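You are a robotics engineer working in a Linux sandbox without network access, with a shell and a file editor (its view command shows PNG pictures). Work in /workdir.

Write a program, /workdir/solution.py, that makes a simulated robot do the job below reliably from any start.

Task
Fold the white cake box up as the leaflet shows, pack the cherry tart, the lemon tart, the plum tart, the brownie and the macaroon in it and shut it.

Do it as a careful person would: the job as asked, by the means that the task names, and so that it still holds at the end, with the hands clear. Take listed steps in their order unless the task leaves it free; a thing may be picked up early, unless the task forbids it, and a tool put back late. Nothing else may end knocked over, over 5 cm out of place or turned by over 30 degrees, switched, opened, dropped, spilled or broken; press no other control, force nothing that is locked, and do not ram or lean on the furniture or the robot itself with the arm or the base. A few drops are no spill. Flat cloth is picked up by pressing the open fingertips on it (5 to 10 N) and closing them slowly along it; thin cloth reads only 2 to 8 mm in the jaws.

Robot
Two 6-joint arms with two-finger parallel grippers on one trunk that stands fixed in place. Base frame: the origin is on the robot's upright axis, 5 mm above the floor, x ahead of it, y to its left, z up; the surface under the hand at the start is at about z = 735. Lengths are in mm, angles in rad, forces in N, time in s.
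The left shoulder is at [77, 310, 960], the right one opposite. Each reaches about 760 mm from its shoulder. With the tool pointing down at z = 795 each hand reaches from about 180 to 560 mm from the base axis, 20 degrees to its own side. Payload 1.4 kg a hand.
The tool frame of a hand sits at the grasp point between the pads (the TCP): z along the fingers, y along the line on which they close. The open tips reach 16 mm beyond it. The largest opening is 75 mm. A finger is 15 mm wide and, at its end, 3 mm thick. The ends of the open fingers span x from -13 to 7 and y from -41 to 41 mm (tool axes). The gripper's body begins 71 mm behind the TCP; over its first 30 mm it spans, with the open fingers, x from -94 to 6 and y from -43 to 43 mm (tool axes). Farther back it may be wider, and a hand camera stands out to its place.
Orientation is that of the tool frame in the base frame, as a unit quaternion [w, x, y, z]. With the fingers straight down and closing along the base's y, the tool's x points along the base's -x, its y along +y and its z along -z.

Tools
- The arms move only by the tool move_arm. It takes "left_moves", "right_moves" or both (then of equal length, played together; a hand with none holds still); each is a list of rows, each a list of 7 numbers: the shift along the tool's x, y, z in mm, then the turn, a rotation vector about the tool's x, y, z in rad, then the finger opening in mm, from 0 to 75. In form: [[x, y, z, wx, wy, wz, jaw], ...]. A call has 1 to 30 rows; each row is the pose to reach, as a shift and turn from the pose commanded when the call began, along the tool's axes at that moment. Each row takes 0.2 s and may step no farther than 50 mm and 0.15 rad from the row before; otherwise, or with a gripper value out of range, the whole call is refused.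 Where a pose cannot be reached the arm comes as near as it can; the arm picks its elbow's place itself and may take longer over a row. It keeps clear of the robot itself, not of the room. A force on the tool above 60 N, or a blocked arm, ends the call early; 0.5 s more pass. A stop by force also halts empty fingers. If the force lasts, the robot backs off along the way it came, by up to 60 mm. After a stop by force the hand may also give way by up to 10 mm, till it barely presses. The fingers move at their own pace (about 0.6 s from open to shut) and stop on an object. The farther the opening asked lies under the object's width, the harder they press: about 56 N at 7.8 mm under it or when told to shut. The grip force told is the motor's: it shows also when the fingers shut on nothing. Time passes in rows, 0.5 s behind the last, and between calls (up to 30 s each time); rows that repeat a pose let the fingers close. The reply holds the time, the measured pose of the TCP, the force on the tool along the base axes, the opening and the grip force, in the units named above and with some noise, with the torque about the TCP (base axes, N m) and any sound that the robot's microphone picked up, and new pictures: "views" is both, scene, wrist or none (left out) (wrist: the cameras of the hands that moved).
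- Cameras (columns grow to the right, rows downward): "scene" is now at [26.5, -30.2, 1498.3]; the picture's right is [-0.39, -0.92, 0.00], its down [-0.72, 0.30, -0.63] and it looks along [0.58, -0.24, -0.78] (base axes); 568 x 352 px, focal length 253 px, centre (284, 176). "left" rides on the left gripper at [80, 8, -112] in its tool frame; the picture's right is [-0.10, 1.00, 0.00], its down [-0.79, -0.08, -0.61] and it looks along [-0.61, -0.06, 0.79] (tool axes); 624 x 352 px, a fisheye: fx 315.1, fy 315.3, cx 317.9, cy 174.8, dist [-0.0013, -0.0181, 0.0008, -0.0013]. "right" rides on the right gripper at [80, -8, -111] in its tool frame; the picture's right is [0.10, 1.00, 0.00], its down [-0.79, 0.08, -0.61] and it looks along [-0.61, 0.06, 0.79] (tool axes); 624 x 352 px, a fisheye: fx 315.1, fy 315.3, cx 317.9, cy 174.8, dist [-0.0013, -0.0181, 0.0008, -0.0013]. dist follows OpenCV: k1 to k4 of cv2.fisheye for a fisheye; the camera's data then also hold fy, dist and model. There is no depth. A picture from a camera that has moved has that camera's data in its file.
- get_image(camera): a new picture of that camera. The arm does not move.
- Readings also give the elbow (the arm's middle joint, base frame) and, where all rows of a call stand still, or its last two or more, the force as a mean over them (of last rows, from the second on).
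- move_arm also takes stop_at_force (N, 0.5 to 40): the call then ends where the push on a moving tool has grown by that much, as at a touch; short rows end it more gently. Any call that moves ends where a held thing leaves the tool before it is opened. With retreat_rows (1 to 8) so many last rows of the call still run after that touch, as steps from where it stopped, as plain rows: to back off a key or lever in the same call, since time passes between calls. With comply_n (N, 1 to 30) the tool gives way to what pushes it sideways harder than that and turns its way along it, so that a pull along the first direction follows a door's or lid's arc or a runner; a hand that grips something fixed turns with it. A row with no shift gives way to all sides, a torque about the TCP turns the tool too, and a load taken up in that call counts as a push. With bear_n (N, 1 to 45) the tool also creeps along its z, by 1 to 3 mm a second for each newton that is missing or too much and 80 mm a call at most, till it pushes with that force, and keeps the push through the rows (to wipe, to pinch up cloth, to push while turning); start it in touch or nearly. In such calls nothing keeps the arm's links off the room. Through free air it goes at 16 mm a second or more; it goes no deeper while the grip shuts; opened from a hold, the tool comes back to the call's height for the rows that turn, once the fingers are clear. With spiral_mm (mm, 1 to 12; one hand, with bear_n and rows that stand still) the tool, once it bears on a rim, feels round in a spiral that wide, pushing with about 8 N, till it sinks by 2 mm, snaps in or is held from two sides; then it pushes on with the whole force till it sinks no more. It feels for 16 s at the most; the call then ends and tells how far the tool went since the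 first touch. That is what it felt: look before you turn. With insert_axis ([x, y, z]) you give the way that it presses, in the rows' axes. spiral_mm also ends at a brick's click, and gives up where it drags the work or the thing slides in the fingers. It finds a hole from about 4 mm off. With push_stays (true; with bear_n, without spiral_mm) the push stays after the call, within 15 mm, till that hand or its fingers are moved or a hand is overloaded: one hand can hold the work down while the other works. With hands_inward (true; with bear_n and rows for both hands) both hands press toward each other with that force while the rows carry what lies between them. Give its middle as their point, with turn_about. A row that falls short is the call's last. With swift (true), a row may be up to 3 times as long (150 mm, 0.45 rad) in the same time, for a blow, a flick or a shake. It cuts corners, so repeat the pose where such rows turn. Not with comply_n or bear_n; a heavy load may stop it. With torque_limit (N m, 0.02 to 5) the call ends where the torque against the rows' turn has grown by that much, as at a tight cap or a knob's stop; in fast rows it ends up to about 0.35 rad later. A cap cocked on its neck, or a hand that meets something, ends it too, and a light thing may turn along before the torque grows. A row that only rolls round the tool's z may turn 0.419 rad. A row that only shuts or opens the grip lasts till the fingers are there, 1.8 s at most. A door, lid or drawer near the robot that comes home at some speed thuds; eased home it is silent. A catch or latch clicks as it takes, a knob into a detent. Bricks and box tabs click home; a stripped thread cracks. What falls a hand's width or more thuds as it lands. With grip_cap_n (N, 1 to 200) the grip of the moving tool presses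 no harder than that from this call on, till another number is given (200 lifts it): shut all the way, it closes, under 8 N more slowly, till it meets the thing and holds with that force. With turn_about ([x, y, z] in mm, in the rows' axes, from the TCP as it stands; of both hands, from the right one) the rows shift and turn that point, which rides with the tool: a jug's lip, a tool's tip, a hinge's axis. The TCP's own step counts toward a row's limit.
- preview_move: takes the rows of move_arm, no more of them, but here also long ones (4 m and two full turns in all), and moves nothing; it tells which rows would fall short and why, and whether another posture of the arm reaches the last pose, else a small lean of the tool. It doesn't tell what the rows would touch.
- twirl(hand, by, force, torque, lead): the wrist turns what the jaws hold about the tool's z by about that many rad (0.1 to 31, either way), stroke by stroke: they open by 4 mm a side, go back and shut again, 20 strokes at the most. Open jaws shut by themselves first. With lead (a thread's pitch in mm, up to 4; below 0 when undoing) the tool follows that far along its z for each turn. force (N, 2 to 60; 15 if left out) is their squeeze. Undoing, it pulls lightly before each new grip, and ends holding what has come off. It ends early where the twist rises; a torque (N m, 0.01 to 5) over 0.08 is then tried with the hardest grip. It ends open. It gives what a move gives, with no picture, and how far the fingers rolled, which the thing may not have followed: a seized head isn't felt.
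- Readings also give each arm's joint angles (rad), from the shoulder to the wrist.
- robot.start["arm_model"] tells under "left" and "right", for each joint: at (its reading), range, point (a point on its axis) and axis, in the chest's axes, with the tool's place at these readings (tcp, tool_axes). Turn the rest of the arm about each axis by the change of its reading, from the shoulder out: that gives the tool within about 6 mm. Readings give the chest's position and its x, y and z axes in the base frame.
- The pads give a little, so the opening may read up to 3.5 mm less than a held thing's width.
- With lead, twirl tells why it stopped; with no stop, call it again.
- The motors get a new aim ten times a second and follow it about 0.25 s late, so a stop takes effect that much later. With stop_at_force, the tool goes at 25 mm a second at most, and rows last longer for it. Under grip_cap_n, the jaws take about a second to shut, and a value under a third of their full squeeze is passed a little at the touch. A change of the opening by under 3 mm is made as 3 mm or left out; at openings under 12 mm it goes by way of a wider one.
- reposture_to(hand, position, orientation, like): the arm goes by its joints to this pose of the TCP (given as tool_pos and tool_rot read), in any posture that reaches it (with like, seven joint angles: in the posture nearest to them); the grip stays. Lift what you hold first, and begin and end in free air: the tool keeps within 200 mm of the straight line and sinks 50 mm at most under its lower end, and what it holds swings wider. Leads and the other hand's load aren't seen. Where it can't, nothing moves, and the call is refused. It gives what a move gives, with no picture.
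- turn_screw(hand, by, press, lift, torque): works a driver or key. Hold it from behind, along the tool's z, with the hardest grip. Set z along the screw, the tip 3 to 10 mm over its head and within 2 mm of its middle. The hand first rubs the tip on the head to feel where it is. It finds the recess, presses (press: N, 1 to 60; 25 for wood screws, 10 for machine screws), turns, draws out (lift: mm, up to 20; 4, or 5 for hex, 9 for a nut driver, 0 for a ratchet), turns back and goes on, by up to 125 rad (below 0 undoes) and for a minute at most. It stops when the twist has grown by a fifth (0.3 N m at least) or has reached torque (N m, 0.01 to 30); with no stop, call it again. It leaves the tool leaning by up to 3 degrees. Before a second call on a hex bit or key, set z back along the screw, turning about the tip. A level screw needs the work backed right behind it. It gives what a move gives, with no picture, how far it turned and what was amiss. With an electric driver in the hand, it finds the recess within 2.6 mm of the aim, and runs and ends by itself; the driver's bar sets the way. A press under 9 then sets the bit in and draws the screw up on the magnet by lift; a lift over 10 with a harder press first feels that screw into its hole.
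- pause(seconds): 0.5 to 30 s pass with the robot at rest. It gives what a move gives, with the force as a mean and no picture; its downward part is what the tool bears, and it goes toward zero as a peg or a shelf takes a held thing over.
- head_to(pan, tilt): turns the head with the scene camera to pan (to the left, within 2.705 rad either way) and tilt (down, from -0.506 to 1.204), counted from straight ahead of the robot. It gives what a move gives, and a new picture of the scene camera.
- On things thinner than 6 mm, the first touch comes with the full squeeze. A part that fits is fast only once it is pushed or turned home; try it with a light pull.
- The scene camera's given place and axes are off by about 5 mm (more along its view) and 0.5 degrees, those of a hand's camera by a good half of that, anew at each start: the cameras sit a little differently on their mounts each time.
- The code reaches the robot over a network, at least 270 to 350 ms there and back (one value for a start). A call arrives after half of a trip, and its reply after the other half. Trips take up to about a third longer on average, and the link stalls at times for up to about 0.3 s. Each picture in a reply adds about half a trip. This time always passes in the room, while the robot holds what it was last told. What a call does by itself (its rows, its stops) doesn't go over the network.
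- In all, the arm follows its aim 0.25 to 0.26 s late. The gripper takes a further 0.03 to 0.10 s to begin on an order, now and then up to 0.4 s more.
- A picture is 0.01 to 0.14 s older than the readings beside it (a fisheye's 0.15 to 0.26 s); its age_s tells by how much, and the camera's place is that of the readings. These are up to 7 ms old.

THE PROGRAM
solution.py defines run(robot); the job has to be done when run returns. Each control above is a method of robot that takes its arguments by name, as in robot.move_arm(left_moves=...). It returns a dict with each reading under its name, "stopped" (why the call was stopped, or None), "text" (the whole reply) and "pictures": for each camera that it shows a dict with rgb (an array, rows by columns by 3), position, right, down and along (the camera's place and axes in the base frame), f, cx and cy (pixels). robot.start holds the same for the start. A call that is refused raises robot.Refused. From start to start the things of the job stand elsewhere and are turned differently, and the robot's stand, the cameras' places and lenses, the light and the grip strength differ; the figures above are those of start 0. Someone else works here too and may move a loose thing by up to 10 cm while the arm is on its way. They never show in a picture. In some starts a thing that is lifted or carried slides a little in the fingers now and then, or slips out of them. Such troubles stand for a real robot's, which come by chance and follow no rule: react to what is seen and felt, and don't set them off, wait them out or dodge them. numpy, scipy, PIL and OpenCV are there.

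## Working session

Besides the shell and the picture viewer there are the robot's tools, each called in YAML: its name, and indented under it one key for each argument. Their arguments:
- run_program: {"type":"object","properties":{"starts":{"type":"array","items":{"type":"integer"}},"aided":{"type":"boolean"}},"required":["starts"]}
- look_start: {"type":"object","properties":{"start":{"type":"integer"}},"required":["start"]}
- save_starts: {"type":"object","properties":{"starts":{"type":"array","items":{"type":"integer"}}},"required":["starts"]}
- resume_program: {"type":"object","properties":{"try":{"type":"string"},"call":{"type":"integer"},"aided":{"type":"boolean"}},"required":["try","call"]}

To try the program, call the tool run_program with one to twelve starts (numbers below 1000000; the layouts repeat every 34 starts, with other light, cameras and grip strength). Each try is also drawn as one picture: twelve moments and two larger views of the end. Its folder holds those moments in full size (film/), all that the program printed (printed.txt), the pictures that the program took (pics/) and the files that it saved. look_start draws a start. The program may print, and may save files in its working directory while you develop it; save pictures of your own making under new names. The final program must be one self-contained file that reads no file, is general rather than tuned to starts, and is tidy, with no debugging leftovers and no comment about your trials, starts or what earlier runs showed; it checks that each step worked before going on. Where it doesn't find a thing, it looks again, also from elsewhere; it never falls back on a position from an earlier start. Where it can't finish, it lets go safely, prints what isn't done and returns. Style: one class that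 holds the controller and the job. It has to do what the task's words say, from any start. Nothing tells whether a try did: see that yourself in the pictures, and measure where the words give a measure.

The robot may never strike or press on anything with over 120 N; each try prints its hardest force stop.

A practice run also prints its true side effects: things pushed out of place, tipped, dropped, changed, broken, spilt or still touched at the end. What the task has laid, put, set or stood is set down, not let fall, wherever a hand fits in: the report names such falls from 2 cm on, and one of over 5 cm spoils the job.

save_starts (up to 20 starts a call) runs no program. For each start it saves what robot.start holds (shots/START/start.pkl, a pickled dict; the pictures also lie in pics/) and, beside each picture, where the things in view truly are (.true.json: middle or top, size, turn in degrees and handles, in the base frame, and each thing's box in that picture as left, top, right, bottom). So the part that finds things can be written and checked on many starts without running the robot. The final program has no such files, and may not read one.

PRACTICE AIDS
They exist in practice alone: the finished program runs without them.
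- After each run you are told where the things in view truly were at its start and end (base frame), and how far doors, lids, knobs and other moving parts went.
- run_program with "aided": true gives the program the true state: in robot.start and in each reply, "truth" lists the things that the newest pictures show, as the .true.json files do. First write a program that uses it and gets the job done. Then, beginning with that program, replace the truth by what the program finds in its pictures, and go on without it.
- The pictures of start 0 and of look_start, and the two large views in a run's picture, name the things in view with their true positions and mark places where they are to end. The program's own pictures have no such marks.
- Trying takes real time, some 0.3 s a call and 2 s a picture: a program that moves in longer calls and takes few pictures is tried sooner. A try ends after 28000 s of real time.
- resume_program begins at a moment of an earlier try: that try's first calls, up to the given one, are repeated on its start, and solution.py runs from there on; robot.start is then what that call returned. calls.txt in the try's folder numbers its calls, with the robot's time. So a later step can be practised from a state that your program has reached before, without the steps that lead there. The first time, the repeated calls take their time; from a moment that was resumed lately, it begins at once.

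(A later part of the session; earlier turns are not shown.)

resume_program:
  try: "124_start3"
  call: 133
  aided: true

```text
start 3: the program ran to its end; ended at 633 s after 7 calls; force stops 0; side effects: cake box front is still touched; cake box inner is still touched; picture: runs/125_start3/film.png
truly, at the start (base frame, mm): white cake box middle [359.0, -301.0, 733.0], turned -158.0 degrees; cherry tart middle [356.0, 164.0, 754.0], turned 152.0 degrees; white cake box inside top [360.0, -302.0, 734.0], turned -158.0 degrees; lemon tart middle [426.0, 126.0, 754.0], turned -171.0 degrees; plum tart middle [496.0, 88.0, 754.0], turned -134.0 degrees; brownie middle [352.0, 82.0, 755.0], turned 160.0 degrees; macaroon middle [431.0, 39.0, 756.0], turned 152.0 degrees; cooling board middle [409.0, 94.0, 737.0], turned -118.0 degrees; white cake box inner wall middle [301.0, -158.0, 733.0], turned to 0.0 degrees (shut 90.0, open 0.0); white cake box wall top middle [310.0, -179.0, 733.0], turned to 0.0 degrees (shut 90.0, open 0.0); white cake box front wall middle [319.0, -202.0, 733.0], turned to -0.1 degrees (shut 90.0, open 0.0); white cake box right front ear middle [210.0, -244.0, 733.0], turned to -0.0 degrees (shut 90.0, open 0.0); white cake box left front ear middle [426.0, -156.0, 733.0], turned to -0.0 degrees (shut 90.0, open 0.0); white cake box right side middle [251.0, -345.0, 733.0], turned to -0.0 degrees (shut 90.0, open 0.0); white cake box left side middle [468.0, -257.0, 733.0], turned to -0.0 degrees (shut 90.0, open 0.0); white cake box back wall middle [400.0, -400.0, 733.0], turned to -0.0 degrees (shut 90.0, open 0.0)
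truly, at the end (base frame, mm): white cake box middle [464.0, -248.0, 750.0], turned 168.0 degrees; cherry tart middle [356.0, 164.0, 754.0], turned 152.0 degrees; white cake box inside top [463.0, -250.0, 751.0], turned 168.0 degrees; lemon tart middle [426.0, 126.0, 754.0], turned -171.0 degrees; plum tart middle [496.0, 88.0, 754.0], turned -134.0 degrees; brownie middle [352.0, 82.0, 755.0], turned 160.0 degrees; macaroon middle [431.0, 39.0, 756.0], turned 152.0 degrees; white cake box right front ear middle [410.0, -158.0, 786.0], turned to 89.5 degrees (shut 90.0, open 0.0); white cake box inner wall middle [477.0, -181.0, 786.0], turned to 70.8 degrees (shut 90.0, open 0.0); white cake box front wall middle [480.0, -168.0, 787.0], turned to 88.4 degrees (shut 90.0, open 0.0); white cake box wall top middle [479.0, -175.0, 807.0], turned to 90.1 degrees (shut 90.0, open 0.0); white cake box right side middle [368.0, -233.0, 770.0], turned to 89.8 degrees (shut 90.0, open 0.0); white cake box left front ear middle [549.0, -186.0, 786.0], turned to 89.5 degrees (shut 90.0, open 0.0); white cake box right back ear middle [375.0, -318.0, 753.0], turned to 87.9 degrees (shut 90.0, open 0.0); white cake box left side middle [558.0, -271.0, 770.0], turned to 89.8 degrees (shut 90.0, open 0.0); white cake box back wall middle [443.0, -351.0, 733.0], turned to 11.4 degrees (shut 90.0, open 0.0)
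truly, parts that move: white cake box inner wall turns from 90 (shut) to 0 (open) degrees: 0 at the start, -1.1 to 70.8 on the way, 70.8 at the end; white cake box wall top turns from 90 (shut) to 0 (open) degrees: 0 at the start, -0.1 to 121 on the way, 90.1 at the end; white cake box front wall turns from 90 (shut) to 0 (open) degrees: -0.1 at the start, -0.3 to 91.4 on the way, 88.4 at the end; white cake box right front ear turns from 90 (shut) to 0 (open) degrees: -0 at the start, -13.5 to 148.1 on the way, 89.5 at the end; white cake box left front ear turns from 90 (shut) to 0 (open) degrees: -0 at the start, -14.7 to 151.9 on the way, 89.5 at the end; white cake box right side turns from 90 (shut) to 0 (open) degrees: -0 at the start, -0 to 140.9 on the way, 89.8 at the end; white cake box left side turns from 90 (shut) to 0 (open) degrees: -0 at the start, -0 to 141.3 on the way, 89.8 at the end; white cake box back wall turns from 90 (shut) to 0 (open) degrees: -0 at the start, -0.6 to 11.4 on the way, 11.4 at the end
```

```bash
cd /workdir; cat runs/125_start3/notes.txt | cut -c1-200
```

```text
133 l+1/-45/32
134 [[-22, 11], [3, 4]] -17 F [-3.  1. -6.] w 23.5 g 4.4 [88, 96, 61] [460.0, -244.0, 733.0] 0 tab -63.8/4.0
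135 [[-21, 12], [4, 4]] -17 F [-0.  1. -3.] w 23.5 g 4.0 [88, 96, 61] [459.0, -244.0, 733.0] 0 tab -63.8/4.0
137 [[-26, 29], [0, 27]] -3 F [-3.  2. -0.] w 23.5 g 3.6 [88, 97, 61] [464.0, -248.0, 743.0] 6 tab -63.8/4.0
138 [[-23, 26], [2, 25]] -3 F [-2.  3.  2.] w 21.8 g 45.7 [88, 95, 64] [463.0, -247.0, 742.0] 5 tab -64.5/4.0
139 [[-24, 34], [-1, 34]] 0 F [-5.  7.  4.] w 21.1 g 51.9 [88, 92, 68] [464.0, -247.0, 746.0] 9 tab -65.4/3.9
140 [[-26, 40], [-3, 41]] 3 F [-7.  9.  7.] w 20.4 g 49.0 [88, 90, 71] [464.0, -248.0, 750.0] 11 tab -66.0/3.9
140 EXC Trouble('the left arm cannot reach a pose') ['move:440', 'aims:425']
140 END t 633 cpu 1
```

```bash
cd /workdir; cat > /tmp/t.py <<'E'
import sys; sys.path.insert(0,'/workdir/dev')
from ov import *
St=S.Stance
for run,n,holder,roller in [('124_start3',133,St('right',1,50,12),St('left',1,-45,24)),('124_start19',137,St('right',1,50,12),St('left',1,-45,24)),('124_start32',121,St('right',1,-50,12),St('left',1,45,0)),('124_start16',144,St('right',1,-50,22),St('left',1,45,0)),('120_start29',130,St('right',1,-50,12),St('left',1,45,0))]:
    s,r,e=at(load(runs(run)[0]),n); fr=s.crease('front'); st=s.upright(roller)[1]; pts=s.obstacles(box=False)
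    print(run,st.pitch,'yaw',np.degrees(s.x[5]).round())
    for inset,tl in ((48,32),(70,32),(95,32)):
        held=s.astride(fr,holder,inset,tl,75,press=24)
        print('  ',inset,round(s.ease('right',held)),[(t,round(s.clearance('left',s.fingertip(fr,st,(-8,z),t,j),pts,held)),round(s.ease('left',s.fingertip(fr,st,(-8,z),t,j)))) for t,z,j in((-17,15,28),(-10,15,28),(-2,15,28),(10,15,10),(-2,60,30),(-10,60,30))])
E
python3 /tmp/t.py
```

```text
124_start3 32 yaw 170.0
   48 46 [(-17, 21, 68), (-10, 11, 68), (-2, -3, 39), (10, -1000, -1000), (-2, 5, 31), (-10, 13, 68)]
   70 45 [(-17, 32, 68), (-10, 24, 68), (-2, 18, 39), (10, -1000, -1000), (-2, 25, 31), (-10, 33, 68)]
   95 45 [(-17, 40, 68), (-10, 32, 68), (-2, 27, 39), (10, -1000, -1000), (-2, 43, 31), (-10, 46, 68)]
124_start19 32 yaw 171.0
   48 45 [(-17, 22, 68), (-10, 11, 68), (-2, -2, 68), (10, -19, 21), (-2, 5, 64), (-10, 14, 68)]
   70 44 [(-17, 32, 68), (-10, 24, 68), (-2, 18, 68), (10, -2, 21), (-2, 25, 64), (-10, 33, 68)]
   95 44 [(-17, 41, 68), (-10, 32, 68), (-2, 27, 68), (10, 19, 21), (-2, 43, 64), (-10, 47, 68)]Traceback (most recent call last):
  File "/tmp/t.py", line 6, in <module>
    print(run,st.pitch,'yaw',np.degrees(s.x[5]).round())
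              ^^^^^^^^
AttributeError: 'NoneType' object has no attribute 'pitch'
```

```bash
cd /workdir; grep 'ROLL THE' runs/12[04]_start*/notes.txt | sed -E 's/runs.//; s/.notes.txt//; s/ROLL.*TABS//' | cut -c1-60 | tr '\n' ';'; python3 - <<'E'
import re
p='/workdir/dev/p4_fold.py'; t=open(p).read()
a=t.index("        away = [*[back(75, press=PRESS)] * 3"); b=t.index("    def press_home")
t=t[:a]+'''        self.hold_middle(holder, roller)

    def hold_middle(self, holder, roller):
        """The holding hand lets the front wall go and holds the floor down in its middle, out of the other hand's way."""
        back, middle = (partial(self.astride, self.crease('front'), holder, inset, TILT, 75) for inset in (48, 95))
        ways = [*[back(press=PRESS)] * 3, back(press=6), back(4), back(20), middle(20), middle(-1)._replace(speed=40), middle(press=14)]
        rolled = self.goal[roller.hand]
        self.move(**{roller.hand: [rolled._replace(push=rolled.push / 3)], holder.hand: ways}, speed=80); rep(self,'left','front',*WATCH)
        self.loosen(**LOCKED)

    def squeeze_home(self, stance):
        """The jaws squeeze and rock the double wall till its tabs are over their slots, then ease off and let them sink in.

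        The fingertips stay well above the floor, or the inner one would get caught in a slot.
        """
        def at(height, tilt, jaw, press=0., out=-3.4):
            return self.fingertip(frame, stance, (out, height), tilt, jaw, (0, -press))

        hand, frame = stance.hand, self.crease('front')
        for height in range(16, 46, 5):
            self.move(**{hand: [at(height, -2, 32, out=-12)]}, speed=70, hold=1); rep(self,'left','front',*WATCH)
            if apply(inverse(frame) @ self.tool(hand), TIP)[2] > 13:
                break
        for _ in range(4):
            self.move(**{hand: [at(15, -2, 0)]}, speed=70, hold=6, grip=200); rep(self,'left','front',*WATCH)
            for _ in range(3):
                if self.reading[hand + '_gripper_width'] > 9.5:
                    rocking = ((-7, 5), (-7, 5), (0, 15), (10, 20), (10, 20), (10, 20), (0, 5))
                    ways = [at(15, tilt, 0, press) for tilt, press in rocking]
                    self.move(**{hand: [way for way in ways if self.solve(hand, way.pose, leeway=.1) is not None]}, speed=45, hold=1); rep(self,'left','front',*WATCH)
            for jaw, press in ((0, 3), (13, 0)):
                if self.clicks < 2:
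                    self.move(**{hand: [at(14, 1, 0, press), at(14, 1, jaw, press)]}, hold=4, grip=1); rep(self,'left','front',*WATCH)
            if self.clicks > 1:
                break
        ways = [*[at(14, 0, 13)] * 2, *[at(14, 0, 75)] * 5, at(70, 0, 75)]
        self.see(self.move(**{hand: ways}, speed=80, hold=2, grip=9, views='both'), 'front', 'inner'); rep(self,'left','front',*WATCH)

'''+t[b:]
t=t.replace('''            self.squeeze_home(stance)
        if self.clicks or''','''            self.squeeze_home(stance)
            self.lift_off(holder.hand)
        if self.clicks or''').replace("[over(70), over(13)]","[over(70), over(16)]")
open(p,'w').write(t)
E
cat > dev/e_sq.py <<'E'
def exp(s):
    s.hold_middle(HOLDER,ROLLER); s.squeeze_home(s.upright(ROLLER)[1]); s.lift_off('right'); s.press_home()
E
cat > dev/sq.sh <<'E'
#!/bin/bash
# sq.sh RUN_START CALL [expfile]: experiment with the roll stances of that run
cd /workdir; d=runs/${1%_*}_start${1#*_}
(cat ${3:-dev/e_sq.py}; grep 'ROLL THE' $d/notes.txt | tail -1 | sed -E "s/.*\(r([-+]1)\/(-?[0-9]+)\/([0-9]+) l([-+]1)\/(-?[0-9]+)\/([0-9]+)\).*/HOLDER,ROLLER=Stance('right',\1,\2,\3),Stance('left',\4,\5,\6)/") > /tmp/e_sq.py; dev/mk.sh /tmp/e_sq.py $d $2
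E
chmod +x dev/sq.sh; dev/sq.sh 124_3 133
```

```text
120_start23:139  (r+1/50/12 l+1/-45/24) room 13 cpu 22;120_start23:155  (r+1/50/12 l+1/-45/24) room 13 cpu 1;120_start27:116  (r+1/-50/12 l+1/45/0) room 11 cpu 1;120_start27:126  (r+1/50/0 l+1/-45/12) room 4 cpu 1;120_start29:123  (r+1/-50/12 l+1/45/0) room 11 cpu 1;120_start30:111  (r+1/-50/12 l+1/45/0) room 11 cpu 35;120_start31:137  (r+1/-50/12 l+1/45/0) room 11 cpu 1;124_start14:121  (r+1/50/12 l+1/-45/24) room 9 cpu 28;124_start16:124  (r+1/-50/22 l+1/45/0) room 14 cpu 1;124_start16:137  (r+1/-50/22 l+1/45/0) room 16 cpu 1;124_start19:130  (r+1/50/12 l+1/-45/24) room 13 cpu 28;124_start19:147  (r+1/50/12 l+1/-45/24) room 13 cpu 1;124_start3:126  (r+1/50/12 l+1/-45/24) room 11 cpu 30;124_start32:113  (r+1/50/12 l+1/-45/24) room 14 cpu 34;
```

resume_program:
  try: "124_start3"
  call: 133
  aided: true

```text
start 3: the program ran to its end; ended at 681 s after 23 calls; force stops 0; side effects: none; picture: runs/126_start3/film.png
truly, at the start (base frame, mm): white cake box middle [359.0, -301.0, 733.0], turned -158.0 degrees; cherry tart middle [356.0, 164.0, 754.0], turned 152.0 degrees; white cake box inside top [360.0, -302.0, 734.0], turned -158.0 degrees; lemon tart middle [426.0, 126.0, 754.0], turned -171.0 degrees; plum tart middle [496.0, 88.0, 754.0], turned -134.0 degrees; brownie middle [352.0, 82.0, 755.0], turned 160.0 degrees; macaroon middle [431.0, 39.0, 756.0], turned 152.0 degrees; cooling board middle [409.0, 94.0, 737.0], turned -118.0 degrees; white cake box inner wall middle [301.0, -158.0, 733.0], turned to 0.0 degrees (shut 90.0, open 0.0); white cake box wall top middle [310.0, -179.0, 733.0], turned to 0.0 degrees (shut 90.0, open 0.0); white cake box front wall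 middle [319.0, -202.0, 733.0], turned to -0.1 degrees (shut 90.0, open 0.0); white cake box right front ear middle [210.0, -244.0, 733.0], turned to -0.0 degrees (shut 90.0, open 0.0); white cake box left front ear middle [426.0, -156.0, 733.0], turned to -0.0 degrees (shut 90.0, open 0.0); white cake box right side middle [251.0, -345.0, 733.0], turned to -0.0 degrees (shut 90.0, open 0.0); white cake box left side middle [468.0, -257.0, 733.0], turned to -0.0 degrees (shut 90.0, open 0.0); white cake box back wall middle [400.0, -400.0, 733.0], turned to -0.0 degrees (shut 90.0, open 0.0)
truly, at the end (base frame, mm): white cake box middle [459.0, -244.0, 733.0], turned 170.0 degrees; cherry tart middle [356.0, 164.0, 754.0], turned 152.0 degrees; white cake box inside top [459.0, -246.0, 734.0], turned 170.0 degrees; lemon tart middle [426.0, 126.0, 754.0], turned -171.0 degrees; plum tart middle [496.0, 88.0, 754.0], turned -134.0 degrees; brownie middle [352.0, 82.0, 755.0], turned 160.0 degrees; macaroon middle [431.0, 39.0, 756.0], turned 152.0 degrees; white cake box wall top middle [474.0, -162.0, 774.0], turned to 82.4 degrees (shut 90.0, open 0.0); white cake box inner wall middle [473.0, -166.0, 754.0], turned to 96.5 degrees (shut 90.0, open 0.0); white cake box front wall middle [474.0, -159.0, 753.0], turned to 89.3 degrees (shut 90.0, open 0.0); white cake box right front ear middle [403.0, -150.0, 754.0], turned to 89.5 degrees (shut 90.0, open 0.0); white cake box left side middle [555.0, -261.0, 753.0], turned to 88.6 degrees (shut 90.0, open 0.0); white cake box right side middle [364.0, -228.0, 753.0], turned to 88.6 degrees (shut 90.0, open 0.0); white cake box left back ear middle [517.0, -339.0, 754.0], turned to 89.7 degrees (shut 90.0, open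 0.0); white cake box right back ear middle [372.0, -314.0, 754.0], turned to 88.0 degrees (shut 90.0, open 0.0); white cake box back wall middle [441.0, -350.0, 733.0], turned to 0.0 degrees (shut 90.0, open 0.0)
truly, parts that move: white cake box inner wall turns from 90 (shut) to 0 (open) degrees: 0 at the start, 0 to 112 on the way, 96.5 at the end; white cake box wall top turns from 90 (shut) to 0 (open) degrees: 0 at the start, 0 to 96.5 on the way, 82.4 at the end; white cake box front wall turns from 90 (shut) to 0 (open) degrees: -0.1 at the start, -0.1 to 90.1 on the way, 89.3 at the end; white cake box right front ear turns from 90 (shut) to 0 (open) degrees: -0 at the start, -0 to 90.6 on the way, 89.5 at the end; white cake box left front ear turns from 90 (shut) to 0 (open) degrees: -0 at the start, -0 to -0 on the way, -0 at the end; white cake box right side turns from 90 (shut) to 0 (open) degrees: -0 at the start, -0 to 89.9 on the way, 88.6 at the end; white cake box left side turns from 90 (shut) to 0 (open) degrees: -0 at the start, -0 to 89.9 on the way, 88.6 at the end; white cake box back wall turns from 90 (shut) to 0 (open) degrees: -0 at the start, -0 to 0.1 on the way, 0 at the end
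```

```bash
cd /workdir; dev/nt.sh 126_3 | sed -E 's/, [^,]+, [^,]+, [^,]+, [^,]+\] \[/] [/'
```

```text
134 [[-23, 7], [1, -1]] -18 F [-1. 2. 11.] w 23.5 g 4.7 [88, 96, 61] [460.0, -244.0, 733.0] 0 tab -63.8/4.0
135 [[-31, 13], [3, 11]] -2 F [5. -6. -2.] w 32.0 g 1.7 [88, 95, 52] [460.0, -244.0, 733.0] 0 tab -57.3/8.1
136 [[-30, 13], [5, 11]] -2 F [2. -2. -3.] w 32.0 g 2.0 [88, 95, 52] [460.0, -244.0, 733.0] 0 tab -57.2/8.2
137 [[-30, 16], [4, 14]] -2 F [-1. 0. -4.] w 32.0 g 1.9 [88, 94, 50] [460.0, -244.0, 733.0] 0 tab -56.0/9.3
138 [[-17, 15], [3, 14]] -3 F [-3. 5. -0.] w 17.7 g 51.0 [88, 85, 78] [460.0, -245.0, 733.0] 0 tab -67.8/3.9
139 [[-15, 13], [1, 12]] -2 F [-1. 2. 7.] w 13.6 g 54.0 [90, 73, 97] [460.0, -245.0, 733.0] 0 tab -72.9/3.6
140 [[-10, 13], [2, 13]] -1 F [-8. 8. 5.] w 9.5 g 44.3 [90, 70, 108] [459.0, -245.0, 733.0] 0 tab -78.7/3.4
141 [[-10, 14], [3, 14]] 1 F [4. -4. 4.] w 10.2 g 5.5 [90, 70, 108] [459.0, -245.0, 733.0] 0 tab -78.8/3.4
142 [[-10, 13], [5, 13]] 1 F [-2. 2. -1.] w 13.3 g 0.1 [90, 70, 108] [459.0, -245.0, 733.0] 0 tab -78.7/3.4
143 [[-8, 13], [3, 13]] -2 F [1. -1. -1.] w 8.8 g 54.2 [90, 68, 112] [459.0, -244.0, 733.0] 0 tab -80.2/3.5
144 [[-9, 11], [2, 12]] 1 F [-6. 7. 2.] w 9.2 g 5.2 [90, 73, 107] [459.0, -244.0, 733.0] 0 tab -80.1/3.0
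145 [[-10, 12], [6, 13]] 1 F [-2. 3. -1.] w 13.3 g 0.1 [89, 77, 102] [459.0, -244.0, 733.0] 0 tab -78.9/2.6
146 [[-9, 13], [3, 13]] -2 F [8. -9. 1.] w 8.8 g 53.3 [90, 76, 105] [459.0, -244.0, 733.0] 0 tab -80.2/2.7
147 [[-9, 11], [2, 11]] 1 F [-5. 5. 4.] w 9.5 g 5.8 [90, 79, 102] [459.0, -244.0, 733.0] 0 tab -80.2/2.3
148 [[-11, 13], [5, 14]] 1 F [3. -3. -1.] w 13.3 g 0.0 [89, 80, 99] [459.0, -244.0, 733.0] 0 tab -78.9/2.3
149 !! heard: click, click squeeze_home
149 [[-8, 13], [3, 13]] -2 F [5. -5. 0.] w 8.8 g 53.6 [90, 79, 102] [459.0, -244.0, 733.0] 0 tab -80.2/2.4
150 see 0.82 front=92 inner=101 ERR top 88/79
150 [[-41, 69], [37, 69]] 1 F [1. 1. -1.] w 75.1 g 0.0 [89, 79, 100] [459.0, -244.0, 733.0] 0 tab -79.0/2.4
155 see 0.52 ERR top 87/79
156 [[-9, 79], [-8, 79]] 0 F [-0. 1. -2.] w 75.1 g 0.1 [89, 82, 96] [459.0, -244.0, 733.0] 0 tab -79.0/2.0
156 END t 681 cpu 4
```

```bash
cd /workdir; tail -8 runs/126_start3/calls.txt | cut -c1-100; cat > dev/e_x.py <<'E'
def exp(s):
    h=[h for h in HANDS if s.goal[h].pose[2,3]<900][0]
    hold=min([Hold(h,0,-80,hd,p) for p in (0,12,24) for hd in (90,-90)],key=lambda o: np.linalg.norm(gap(s.holding(o,75).pose,s.goal[h].pose)[3:])); s.say(hold)
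    for v in (-86,-83,-80,-77,-74,-71):
        at=partial(s.holding,hold._replace(v=v))
        s.move(**{h:[at(60),at(48),at(42)._replace(speed=30),*[at(42,15)]*4]},speed=80); rep(s,h,'front',*WATCH[:3])
        s.move(**{h:[at(42),at(60)]},speed=80)
E
dev/mk.sh dev/e_x.py runs/126_start3 155
```

```text
149 651.4 s move_arm
150 654.9 s move_arm
151 659.9 s move_arm
152 663.7 s move_arm
153 670.6 s move_arm
154 671.8 s move_arm
155 676.3 s move_arm
156 680.9 s move_arm
```

resume_program:
  try: "126_start3"
  call: 155
  aided: true

```text
start 3: the program ran to its end; ended at 701 s after 12 calls; force stops 0; side effects: none; picture: runs/127_start3/film.png
truly, at the start (base frame, mm): white cake box middle [359.0, -301.0, 733.0], turned -158.0 degrees; cherry tart middle [356.0, 164.0, 754.0], turned 152.0 degrees; white cake box inside top [360.0, -302.0, 734.0], turned -158.0 degrees; lemon tart middle [426.0, 126.0, 754.0], turned -171.0 degrees; plum tart middle [496.0, 88.0, 754.0], turned -134.0 degrees; brownie middle [352.0, 82.0, 755.0], turned 160.0 degrees; macaroon middle [431.0, 39.0, 756.0], turned 152.0 degrees; cooling board middle [409.0, 94.0, 737.0], turned -118.0 degrees; white cake box inner wall middle [301.0, -158.0, 733.0], turned to 0.0 degrees (shut 90.0, open 0.0); white cake box wall top middle [310.0, -179.0, 733.0], turned to 0.0 degrees (shut 90.0, open 0.0); white cake box front wall middle [319.0, -202.0, 733.0], turned to -0.1 degrees (shut 90.0, open 0.0); white cake box right front ear middle [210.0, -244.0, 733.0], turned to -0.0 degrees (shut 90.0, open 0.0); white cake box left front ear middle [426.0, -156.0, 733.0], turned to -0.0 degrees (shut 90.0, open 0.0); white cake box right side middle [251.0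, -345.0, 733.0], turned to -0.0 degrees (shut 90.0, open 0.0); white cake box left side middle [468.0, -257.0, 733.0], turned to -0.0 degrees (shut 90.0, open 0.0); white cake box back wall middle [400.0, -400.0, 733.0], turned to -0.0 degrees (shut 90.0, open 0.0)
truly, at the end (base frame, mm): white cake box middle [459.0, -244.0, 733.0], turned 170.0 degrees; cherry tart middle [356.0, 164.0, 754.0], turned 152.0 degrees; white cake box inside top [459.0, -246.0, 734.0], turned 170.0 degrees; lemon tart middle [426.0, 126.0, 754.0], turned -171.0 degrees; plum tart middle [496.0, 88.0, 754.0], turned -134.0 degrees; brownie middle [352.0, 82.0, 755.0], turned 160.0 degrees; macaroon middle [431.0, 39.0, 756.0], turned 152.0 degrees; white cake box wall top middle [474.0, -162.0, 774.0], turned to 90.6 degrees (shut 90.0, open 0.0); white cake box inner wall middle [473.0, -166.0, 753.0], turned to 88.4 degrees (shut 90.0, open 0.0); white cake box front wall middle [474.0, -159.0, 753.0], turned to 89.3 degrees (shut 90.0, open 0.0); white cake box right front ear middle [403.0, -150.0, 753.0], turned to 89.5 degrees (shut 90.0, open 0.0); white cake box left side middle [555.0, -261.0, 753.0], turned to 89.1 degrees (shut 90.0, open 0.0); white cake box right side middle [364.0, -228.0, 753.0], turned to 89.1 degrees (shut 90.0, open 0.0); white cake box left back ear middle [517.0, -339.0, 753.0], turned to 89.7 degrees (shut 90.0, open 0.0); white cake box right back ear middle [372.0, -315.0, 753.0], turned to 88.0 degrees (shut 90.0, open 0.0); white cake box back wall middle [441.0, -350.0, 733.0], turned to 0.0 degrees (shut 90.0, open 0.0)
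truly, parts that move: white cake box inner wall turns from 90 (shut) to 0 (open) degrees: 0 at the start, 0 to 112 on the way, 88.4 at the end; white cake box wall top turns from 90 (shut) to 0 (open) degrees: 0 at the start, 0 to 96.5 on the way, 90.6 at the end; white cake box front wall turns from 90 (shut) to 0 (open) degrees: -0.1 at the start, -0.1 to 90.1 on the way, 89.3 at the end; white cake box right front ear turns from 90 (shut) to 0 (open) degrees: -0 at the start, -0 to 90.6 on the way, 89.5 at the end; white cake box left front ear turns from 90 (shut) to 0 (open) degrees: -0 at the start, -0 to -0 on the way, -0 at the end; white cake box right side turns from 90 (shut) to 0 (open) degrees: -0 at the start, -0 to 89.9 on the way, 89.1 at the end; white cake box left side turns from 90 (shut) to 0 (open) degrees: -0 at the start, -0 to 89.9 on the way, 89.1 at the end; white cake box back wall turns from 90 (shut) to 0 (open) degrees: -0 at the start, -0 to 0.1 on the way, 0 at the end
```

```bash
cd /workdir; dev/nt.sh 127_3; rm -f /tmp/*.png; python3 dev/ov.py 2 1 126_3:lr:155
```

```text
155 Hold(hand='right', u=0, v=-80, heading=90, pitch=0)
156 [[0, 41], [0, 41]] 0 F [-3. -1. 14.] w 75.1 g 0.1 [89, 82, 97] [459.0, -244.0, 733.0] 0 tab -79.0/2.0
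158 [[-1, 40], [-1, 41]] 0 F [3. 0. 16.] w 75.1 g 0.0 [90, 88, 91] [459.0, -244.0, 733.0] 0 tab -79.0/1.3
160 [[-6, 41], [-5, 40]] 0 F [-4. -2. 15.] w 74.8 g 0.1 [89, 89, 90] [459.0, -244.0, 733.0] 0 tab -79.0/1.2
162 [[-7, 41], [-6, 40]] 1 F [-3. -1. 16.] w 74.8 g 0.0 [89, 90, 89] [459.0, -244.0, 733.0] 0 tab -79.0/1.1
164 [[-10, 41], [-9, 40]] 0 F [-3. -1. 15.] w 74.8 g 0.0 [89, 90, 89] [459.0, -244.0, 733.0] 0 tab -79.0/1.1
166 [[-13, 40], [-13, 40]] 0 F [-3. 1. 16.] w 74.8 g 0.1 [89, 91, 88] [459.0, -244.0, 733.0] 0 tab -79.0/1.0
167 END t 701 cpu 1
```

```bash
cd /workdir; python3 - <<'E'
p='/workdir/dev/p4_fold.py'; t=open(p).read()
a=t.index("            at = partial(self.holding, hold)\n            self.park(OTHER[hold.hand])"); b=t.index("    def double_wall")
t=t[:a]+'''            self.park(OTHER[hold.hand])
            self.hover(hold.hand, lambda: self.holding(hold, 75))
            ways = [self.holding(hold, 75)]
            for v in (-79, -83, -75):
                at = partial(self.holding, hold._replace(v=v))
                ways += [at(52), at(42)._replace(speed=30), *[at(42, 17)] * 4, at(42), at(55)]
            self.move(**{hold.hand: ways + ways[:1]}, speed=80); rep(self,hold.hand,'front',*WATCH)

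'''+t[b:]
open(p,'w').write(t)
E
dev/nt.sh 124_16 124 141; python3 dev/tips.py 124_16 left front 128 129 front top inner;  python3 dev/tips.py 124_16 right front 127 129; python3 - <<'E'
import sys; sys.path.insert(0,'/workdir/dev')
from ov import *
L=load(runs('124_start16')[0]); s,r,e=at(L,129); print(r['stopped'], len(e['args']['left_moves']), r['left_moment'], s.joints('left').round(2).tolist())
E
```

```text
124 see 0.82 front=37 
124 ROLL THE INNER WALL OVER AND LOCK ITS TABS (r+1/-50/22 l+1/45/0) room 14 cpu 1
127 bend front plan 84 jaw 55 w 55 g 0.1
128 see 0.86 top=65 ERR fearL 93/88
129 !! stopped in row 14 (left hand): the force on the tool passed its limit at 60 level_inner_wall
129 FAIL a move ended early (stopped in row 14 (left hand): the force on the tool passed its limit at 60 N (the reading ['double_wall:1407', 'roll_down:1340', 'level_inne
136 see 0.83 front=48 inner=4 moved [0.5 -19.1 -2.4] 
137 see 0.79 front=47 inner=2 ERR fearR 97/80
137 ROLL THE INNER WALL OVER AND LOCK ITS TABS (r+1/-50/22 l+1/45/0) room 16 cpu 1
138 see 0.81 ERR fearR 98/80
140 bend front plan 84 jaw 59 w 61 g 0.0
141 see 0.87 top=64 ERR fearL 93/88
128 level_inner_wall [[29, 93], [64, 41]] -56 goal [[28, 93], [63, 41]] -56 F [0. 0. 0.] w 60.0 g 0.0 {'front': 80, 'top': 62, 'inner': 1}
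129 level_inner_wall [[-33, 55], [-3, 4]] -60 goal [[-33, 57], [-2, 3]] -60 F [ 1. -1. -1.] w 56.9 g 1.1 {'front': 73, 'top': 79, 'inner': 4}
127 bend [[-39, -5], [11, 24]] 30 goal [[-37, 6], [11, 36]] 32 F [-1.  2. 24.] w 55.4 g 0.1 
128 level_inner_wall [[-38, -5], [12, 24]] 30 goal [[-35, 6], [13, 36]] 32 F [-1.  1. 26.] w 55.7 g 0.0 
129 level_inner_wall [[-32, 7], [18, 39]] 33 goal [[-31, 7], [17, 38]] 33 F [-0. -1.  3.] w 56.4 g 0.1 
stopped in row 14 (left hand): the force on the tool passed its limit at 60 N (the readings are from after the stop); the commanded pose is now the measured one 20 [-0.02, -0.11, -0.03] [0.27, 0.97, 1.66, -0.1, 0.74, 0.85]
```

```bash
cd /workdir; W=200 dev/nt.sh 124_9; cat dev/p5_plan.py
```

```text
 3 tips right True [0.4 -3. -1. ]
 3 see 0.96 moved [9.9 -0. 0.3] 
 4 see 0.95 moved [3.4 -0.1 0.3] 
 7 tips left True [3.1 0.6 -3.5]
 7 see 0.91 moved [-2.3 5.1 -0.3] 
 9 !! right hand out of reach, approached as far as the arm can: row 13 (row 13: the arm would meet the other arm; short by 20.0 mm and 0.017 rad) hover
 9 FAIL a move ended early (out of reach) ['make_room:2085', 'make_room:1627', 'drag:2089', 'drag:1584', 'hover:1051', 'travel:598', 'move:467']
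 14 see 0.94 sideR=2 sideL=-0 
 15 see 0.97 sideR=-1 sideL=0 
 17 see 0.98 moved [11.1 23.6 0.8] 
 17 DRAG [500. -246.1 11.5] -> [477.7 -290.7 12.5]
 17 FOLD ONE SIDE UP (sideL r-1/-50/22) room 9 cpu 2
 25 level -2.3 P30 9,9,8,7,5,-2
 26 bend sideL plan 29 lift 54 21.4
 27 see 0.97 sideL=8 
 29 bend sideL plan 63 jaw 40 w 55 g 10.4
 30 see 0.95 sideL=31 
 32 bend sideL plan 163 jaw 11 w 14 g 7.6
 33 see 0.85 sideL=79 
 33 SLIDE [476.4 -292.3 12.5] -> [475. -300. 209.]
 33 grip (sideL r-1/0/28) 27 of 35
 37 grip (sideL r-1/35/28) 3 of 19
 38 see 0.93 moved [3.1 -1.9 -0.2] 
 41 grip (sideL r-1/0/28) 2 of 19
 45 grip None 1 of 17
 45 FAIL the box cannot be slid to where the arms reach it ['make_room:2085', 'make_room:1629', 'slide:2087', 'slide:1549']
 48 see 0.90 sideR=0 sideL=78 
 49 see 0.90 sideR=-0 sideL=80 
 49 FAIL there is no place at which the arms reach the box ['make_room:2085', 'make_room:1627', 'drag:2089', 'drag:1565']
 51 see 0.89 sideR=-1 sideL=80 
 53 see 0.89 sideR=0 sideL=78 
 53 FAIL there is no place at which the arms reach the box ['make_room:2085', 'make_room:1627', 'drag:2089', 'drag:1565']
 56 see 0.89 sideR=-0 sideL=78 
 57 see 0.91 sideR=-0 sideL=80 
 57 FAIL there is no place at which the arms reach the box ['make_room:2085', 'make_room:1627', 'drag:2089', 'drag:1565']
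 58 END t 234 cpu 41

    # ------------------------------------------------------------------ moving the box to where the arms reach

    @staticmethod
    def laid(places, points):
        """Points of the box frame, seen from above, for each place (x, y, yaw) of the box."""
        spots = (places[:, 0] + 1j * places[:, 1])[:, None] + np.exp(1j * places[:, 2:]) * (points[:, 0] + 1j * points[:, 1])
        return np.dstack([spots.real, spots.imag])

    def footing(self, places):
        """For places of the box: how far it keeps from other things, and how far its floor and all of it are on the table."""
        points = apply(inverse(self.box()), self.box_points())[:, :2]
        hull = points[ConvexHull(points).vertices]
        outline = cells(self.laid(places, finer([*hull, hull[0]], 6)))
        floor = cells(self.laid(places, np.array(PANELS['floor'][3])))
        return sample(self.free, outline).min(1), sample(self.table, floor).min(1), sample(self.table, outline).min(1)

    def juts_out(self):
        """Whether the box has slid too far over the table's edge."""
        return self.footing(self.x[None, PLACE])[1][0] < -45

    def slide_path(self, target):
        """Places along the shortest clear way for the box to the target; None if there is none."""
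        middle = apply(inverse(self.box()), self.box_points()).mean(0, keepdims=True)
        ends = np.array([self.x[PLACE], target])
        ends[:, :2] = self.laid(ends, middle)[:, 0]
        turn, paths = wrapped(target[2] - self.x[5]), []
        for by in [turn] + [turn - 2 * np.pi * np.sign(turn)] * int(abs(turn) > 2):
            ends[1, 2] = ends[0, 2] + by
            for dx, dy, share in product(range(-120, 121, 30), range(-120, 121, 30), (.5, .1, .9)):
                via = np.array([*ends[:, :2].mean(0) + [dx, dy], ends[0, 2] + by * share])
                paths.append(finer([ends[0], via, ends[1]], 6 + int(4 * abs(turn))))
        paths = np.array(sorted(paths, key=lambda path: np.linalg.norm(np.diff(path, axis=0) * [1, 1, 150], axis=1).sum()))
        places = paths.reshape(-1, 3)
        places[:, :2] = self.laid(places, -middle)[:, 0]
        free, floor, _ = (part.reshape(len(paths), -1) for part in self.footing(places))
        clear = (free.min(1) > min(free[0, 0] - 1, 12)) & (floor.min(1) > min(floor[0, 0] - 1, -60))
        return places.reshape(paths.shape)[clear.argmax()] if clear.any() else None

    def pinching(self, grip, place, height=18, jaw=0):
        """The jaws upright round a wall of the box, if that lay at the place."""
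        name, stance = grip
        x = self.x.copy()
        x[PLACE] = place
        return self.fingertip(self.box(x) @ inverse(self.box()) @ self.crease(name), stance,
                              (-3.4 if name == 'front' else 1, height), 0, jaw)

    def slide_grip(self, path):
        """The wall and stance by which the box gets farthest along a path, and that part of the path."""
        points, best = self.obstacles(box=False), (1, None)
        own = self.box_points()
        at_first = np.vstack([points, own[own[:, 2] > self.x[2] + 75], self.contents()])
        walls = [name for name in ('sideR', 'sideL', 'front') if self.angle(name) > 70]
        for stance, name in product(self.stances(('right', 'left'), (0, 35, -35), (0, 15, 28)), walls):
            if self.room(stance.hand, [self.pinching((name, stance), path[0], z, 44) for z in (18, 70)], at_first) > 3:
                count = 0
                while count < len(path) and self.room(
                        stance.hand, [self.pinching((name, stance), path[count], z) for z in (18, 70)], points) > 3:
                    count += 1
                best = max(best, (count, (name, stance)), key=lambda item: item[0])
                if count == len(path):
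                    break
        return best[1], path[:best[0]]

    def slide(self, target):
        """Takes the box by a standing wall and slides it to a place, with new grips as they are needed."""
        for _ in range(6):
            if np.linalg.norm(target[:2] - self.x[:2]) < 8 and abs(wrapped(target[2] - self.x[5])) < .05:
                return
            path = self.slide_path(target)
            grip, path = (None, None) if path is None else self.slide_grip(path)
            if grip is None:
                break
            hand, at = grip[1].hand, partial(self.pinching, grip)
            self.calibrate(hand)
            self.park(OTHER[hand])
            self.hover(hand, lambda: at(self.x[PLACE], 70, 44))
            if np.linalg.norm(path[0, :2] - self.x[:2]) > 10:
                continue
            here, there = self.x[PLACE], path[-1]
            self.move(**{hand: [at(here, 70, 44), at(here, 18, 44), at(here)]}, speed=80, hold=5, grip=25)
            if self.reading[hand + '_gripper_width'] > 14:
                raise Trouble('the jaws did not close on the wall')
            self.move(**{hand: [at(place) for place in path[1:]]}, speed=70, hold=2)
            self.x[PLACE] = there
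            self.see(self.move(**{hand: [at(there, 18, 44)] * 3 + [at(there, 70, 44)]}, speed=80, hold=2, grip=200, views='both'))
        raise Trouble('the box cannot be slid to where the arms reach it')

    def drag(self, step):
        """Draws the box under a fingertip to a place near by where the step has room."""
        shifts = np.array([shift for shift in product(range(-120, 121, 15), range(-120, 121, 15), [0]) if any(shift)])
        shifts = shifts[np.argsort(np.linalg.norm(shifts, axis=1) + np.linalg.norm(self.x[PLACE] + shifts - WORKPLACE, axis=1) / 2)]
        places = self.x[PLACE] + shifts
        free, floor, _ = self.footing(np.vstack([places + 10 * unit(shifts), self.x[PLACE]]))
        best, shift = 0, None
        for i in np.flatnonzero((free > min(free[-1] - 1, 12))[:-1] & (floor[:-1] > 15)):
            merit = self.prospects(places[i], [step])
            if merit > best + .03:
                best, shift = merit, shifts[i] + 10 * unit(shifts[i])
            if best > 1.3:
                break
        if shift is None:
            raise Trouble('there is no place at which the arms reach the box')
        points = self.obstacles()

        def ways(option):
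            hand, lean = option
            spot = apply(self.box(), [0, 60, CARD + .1 * lean])
            R, force = self.downward(hand, spot, lean=lean), -12 * UP

            def at(offset, push=0 * UP):
                return Way(pose(R, spot + offset - R @ TIP), 0., np.r_[push, np.cross(R @ TIP, push)])

            return [at(60 * UP), at(5 * UP), at(-UP)._replace(speed=30), at(0, force), at(0, force + 4 * unit(shift)),
                    at(shift, force + 4 * unit(shift)), at(shift, force), at(shift + 3 * UP), at(shift + 70 * UP)]

        room, option = self.roomiest(product(('right', 'left'), (20, 35, 45)), lambda each: self.room(each[0], ways(each), points))
        if room < 0:
            raise Trouble('the box is out of reach')
        hand = option[0]
        self.calibrate(hand)
        self.hover(hand, lambda: ways(option)[0])
        reply = self.move(**{hand: ways(option)}, speed=60, hold=2, views='both')
        self.x[PLACE] += shift
        self.loosen(20, 8)
        self.see(reply)

    def prospects(self, place, steps):
        """For how many of the steps in a row there is room with the box at a place; the fraction tells how much."""
        saved, least, count = self.x, AMPLE, 0
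        self.x = saved.copy()
        self.x[PLACE] = place
        for step in steps:
            room = step.plan()[0]
            if room < ENOUGH + 5:
                break
            least, count = min(least, room), count + 1
        self.x = saved
        return count and count + least / AMPLE / 2

    def best_place(self, steps, margin=8):
        """A free place for the box at which the most steps can be done; None if the first can be done nowhere.

        The floor keeps a margin to the table's edge, or juts out a little if it has to.
        """
        shifts = np.array(list(product(range(-75, 136, 15), range(-225, 126, 25), np.radians(range(-40, 41, 8)))))
        places = WORKPLACE + shifts
        free, floor, whole = self.footing(places)
        cost = ((shifts / [30, 60, .22]) ** 2).sum(1) + np.clip(20 - whole, 0, 60) / 12
        places = places[[i for i in np.argsort(cost) if free[i] > 18 and floor[i] > margin]]
        best, few = (0, None), [*places[:24], *places[24:300:8], *places[300::25]]
        for count, place in enumerate([*few, *places[24:]]):
            if best[0] > len(steps) or best[0] and count >= len(few):
                break
            merit = self.prospects(place, steps)
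            if merit > best[0] and self.slide_path(place) is not None:
                best = (merit, place)
        return best[1] if best[0] or margin < 0 else self.best_place(steps, -30)

    def make_room(self, steps):
        """Moves the box if the first of the steps lacks room. Returns how the hands stand for that step."""
        room, choice = steps[0].plan()
        if room < ENOUGH or self.juts_out():
            if self.slide_grip([self.x[PLACE]] * 2)[0] is None or self.failures == 2:
                self.drag(steps[0])
            elif (place := self.best_place(steps)) is not None:
                self.slide(place)
            room, choice = steps[0].plan()
        if room < 0:
            raise Trouble('the arms do not reach')
        return choice
```

```bash
cd /workdir; cat dev/map.py; rm -f /tmp/*.png; python3 dev/map.py 124_9:45; ls /tmp/*.png; ls runs/124_start9
```

```text
"""map.py RUN:call ...: free/table map with the box"""
import sys; sys.path.insert(0,'/workdir/dev')
from ov import *
import cv2
ims=[]
for a in sys.argv[1:]:
    run,n=a.split(':'); L=load(runs(run.replace('_','_start'))[0]); s,r,e=at(L,int(n))
    im=np.zeros(s.free.shape+(3,),np.uint8); im[s.table>0]=(60,90,60); im[s.free<=0]=(60,60,200); im[s.board]=(40,120,200)
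    im=cv2.resize(im,None,fx=2,fy=2,interpolation=0)
    for p in S.cells(s.box_points()): cv2.circle(im,tuple((p*2).astype(int).tolist()),1,(255,255,255),-1)
    for k,v in s.scenery.items():
        for p in S.cells(v): cv2.circle(im,tuple((p*2).astype(int).tolist()),1,(255,255,0),-1)
    for h in S.HANDS: cv2.circle(im,tuple((S.cells(S.SHOULDER[h])*2).astype(int).tolist()),5,(0,255,255),-1)
    im=np.ascontiguousarray(im[::-1,::-1]); cv2.putText(im,a,(5,20),0,.6,(0,255,255)); ims.append(im)
cv2.imwrite('/tmp/a.png',np.hstack(ims))
/tmp/a.png
calls.txt
film
film.png
log.pkl
notes.txt
pics
printed.txt
solution.py
```

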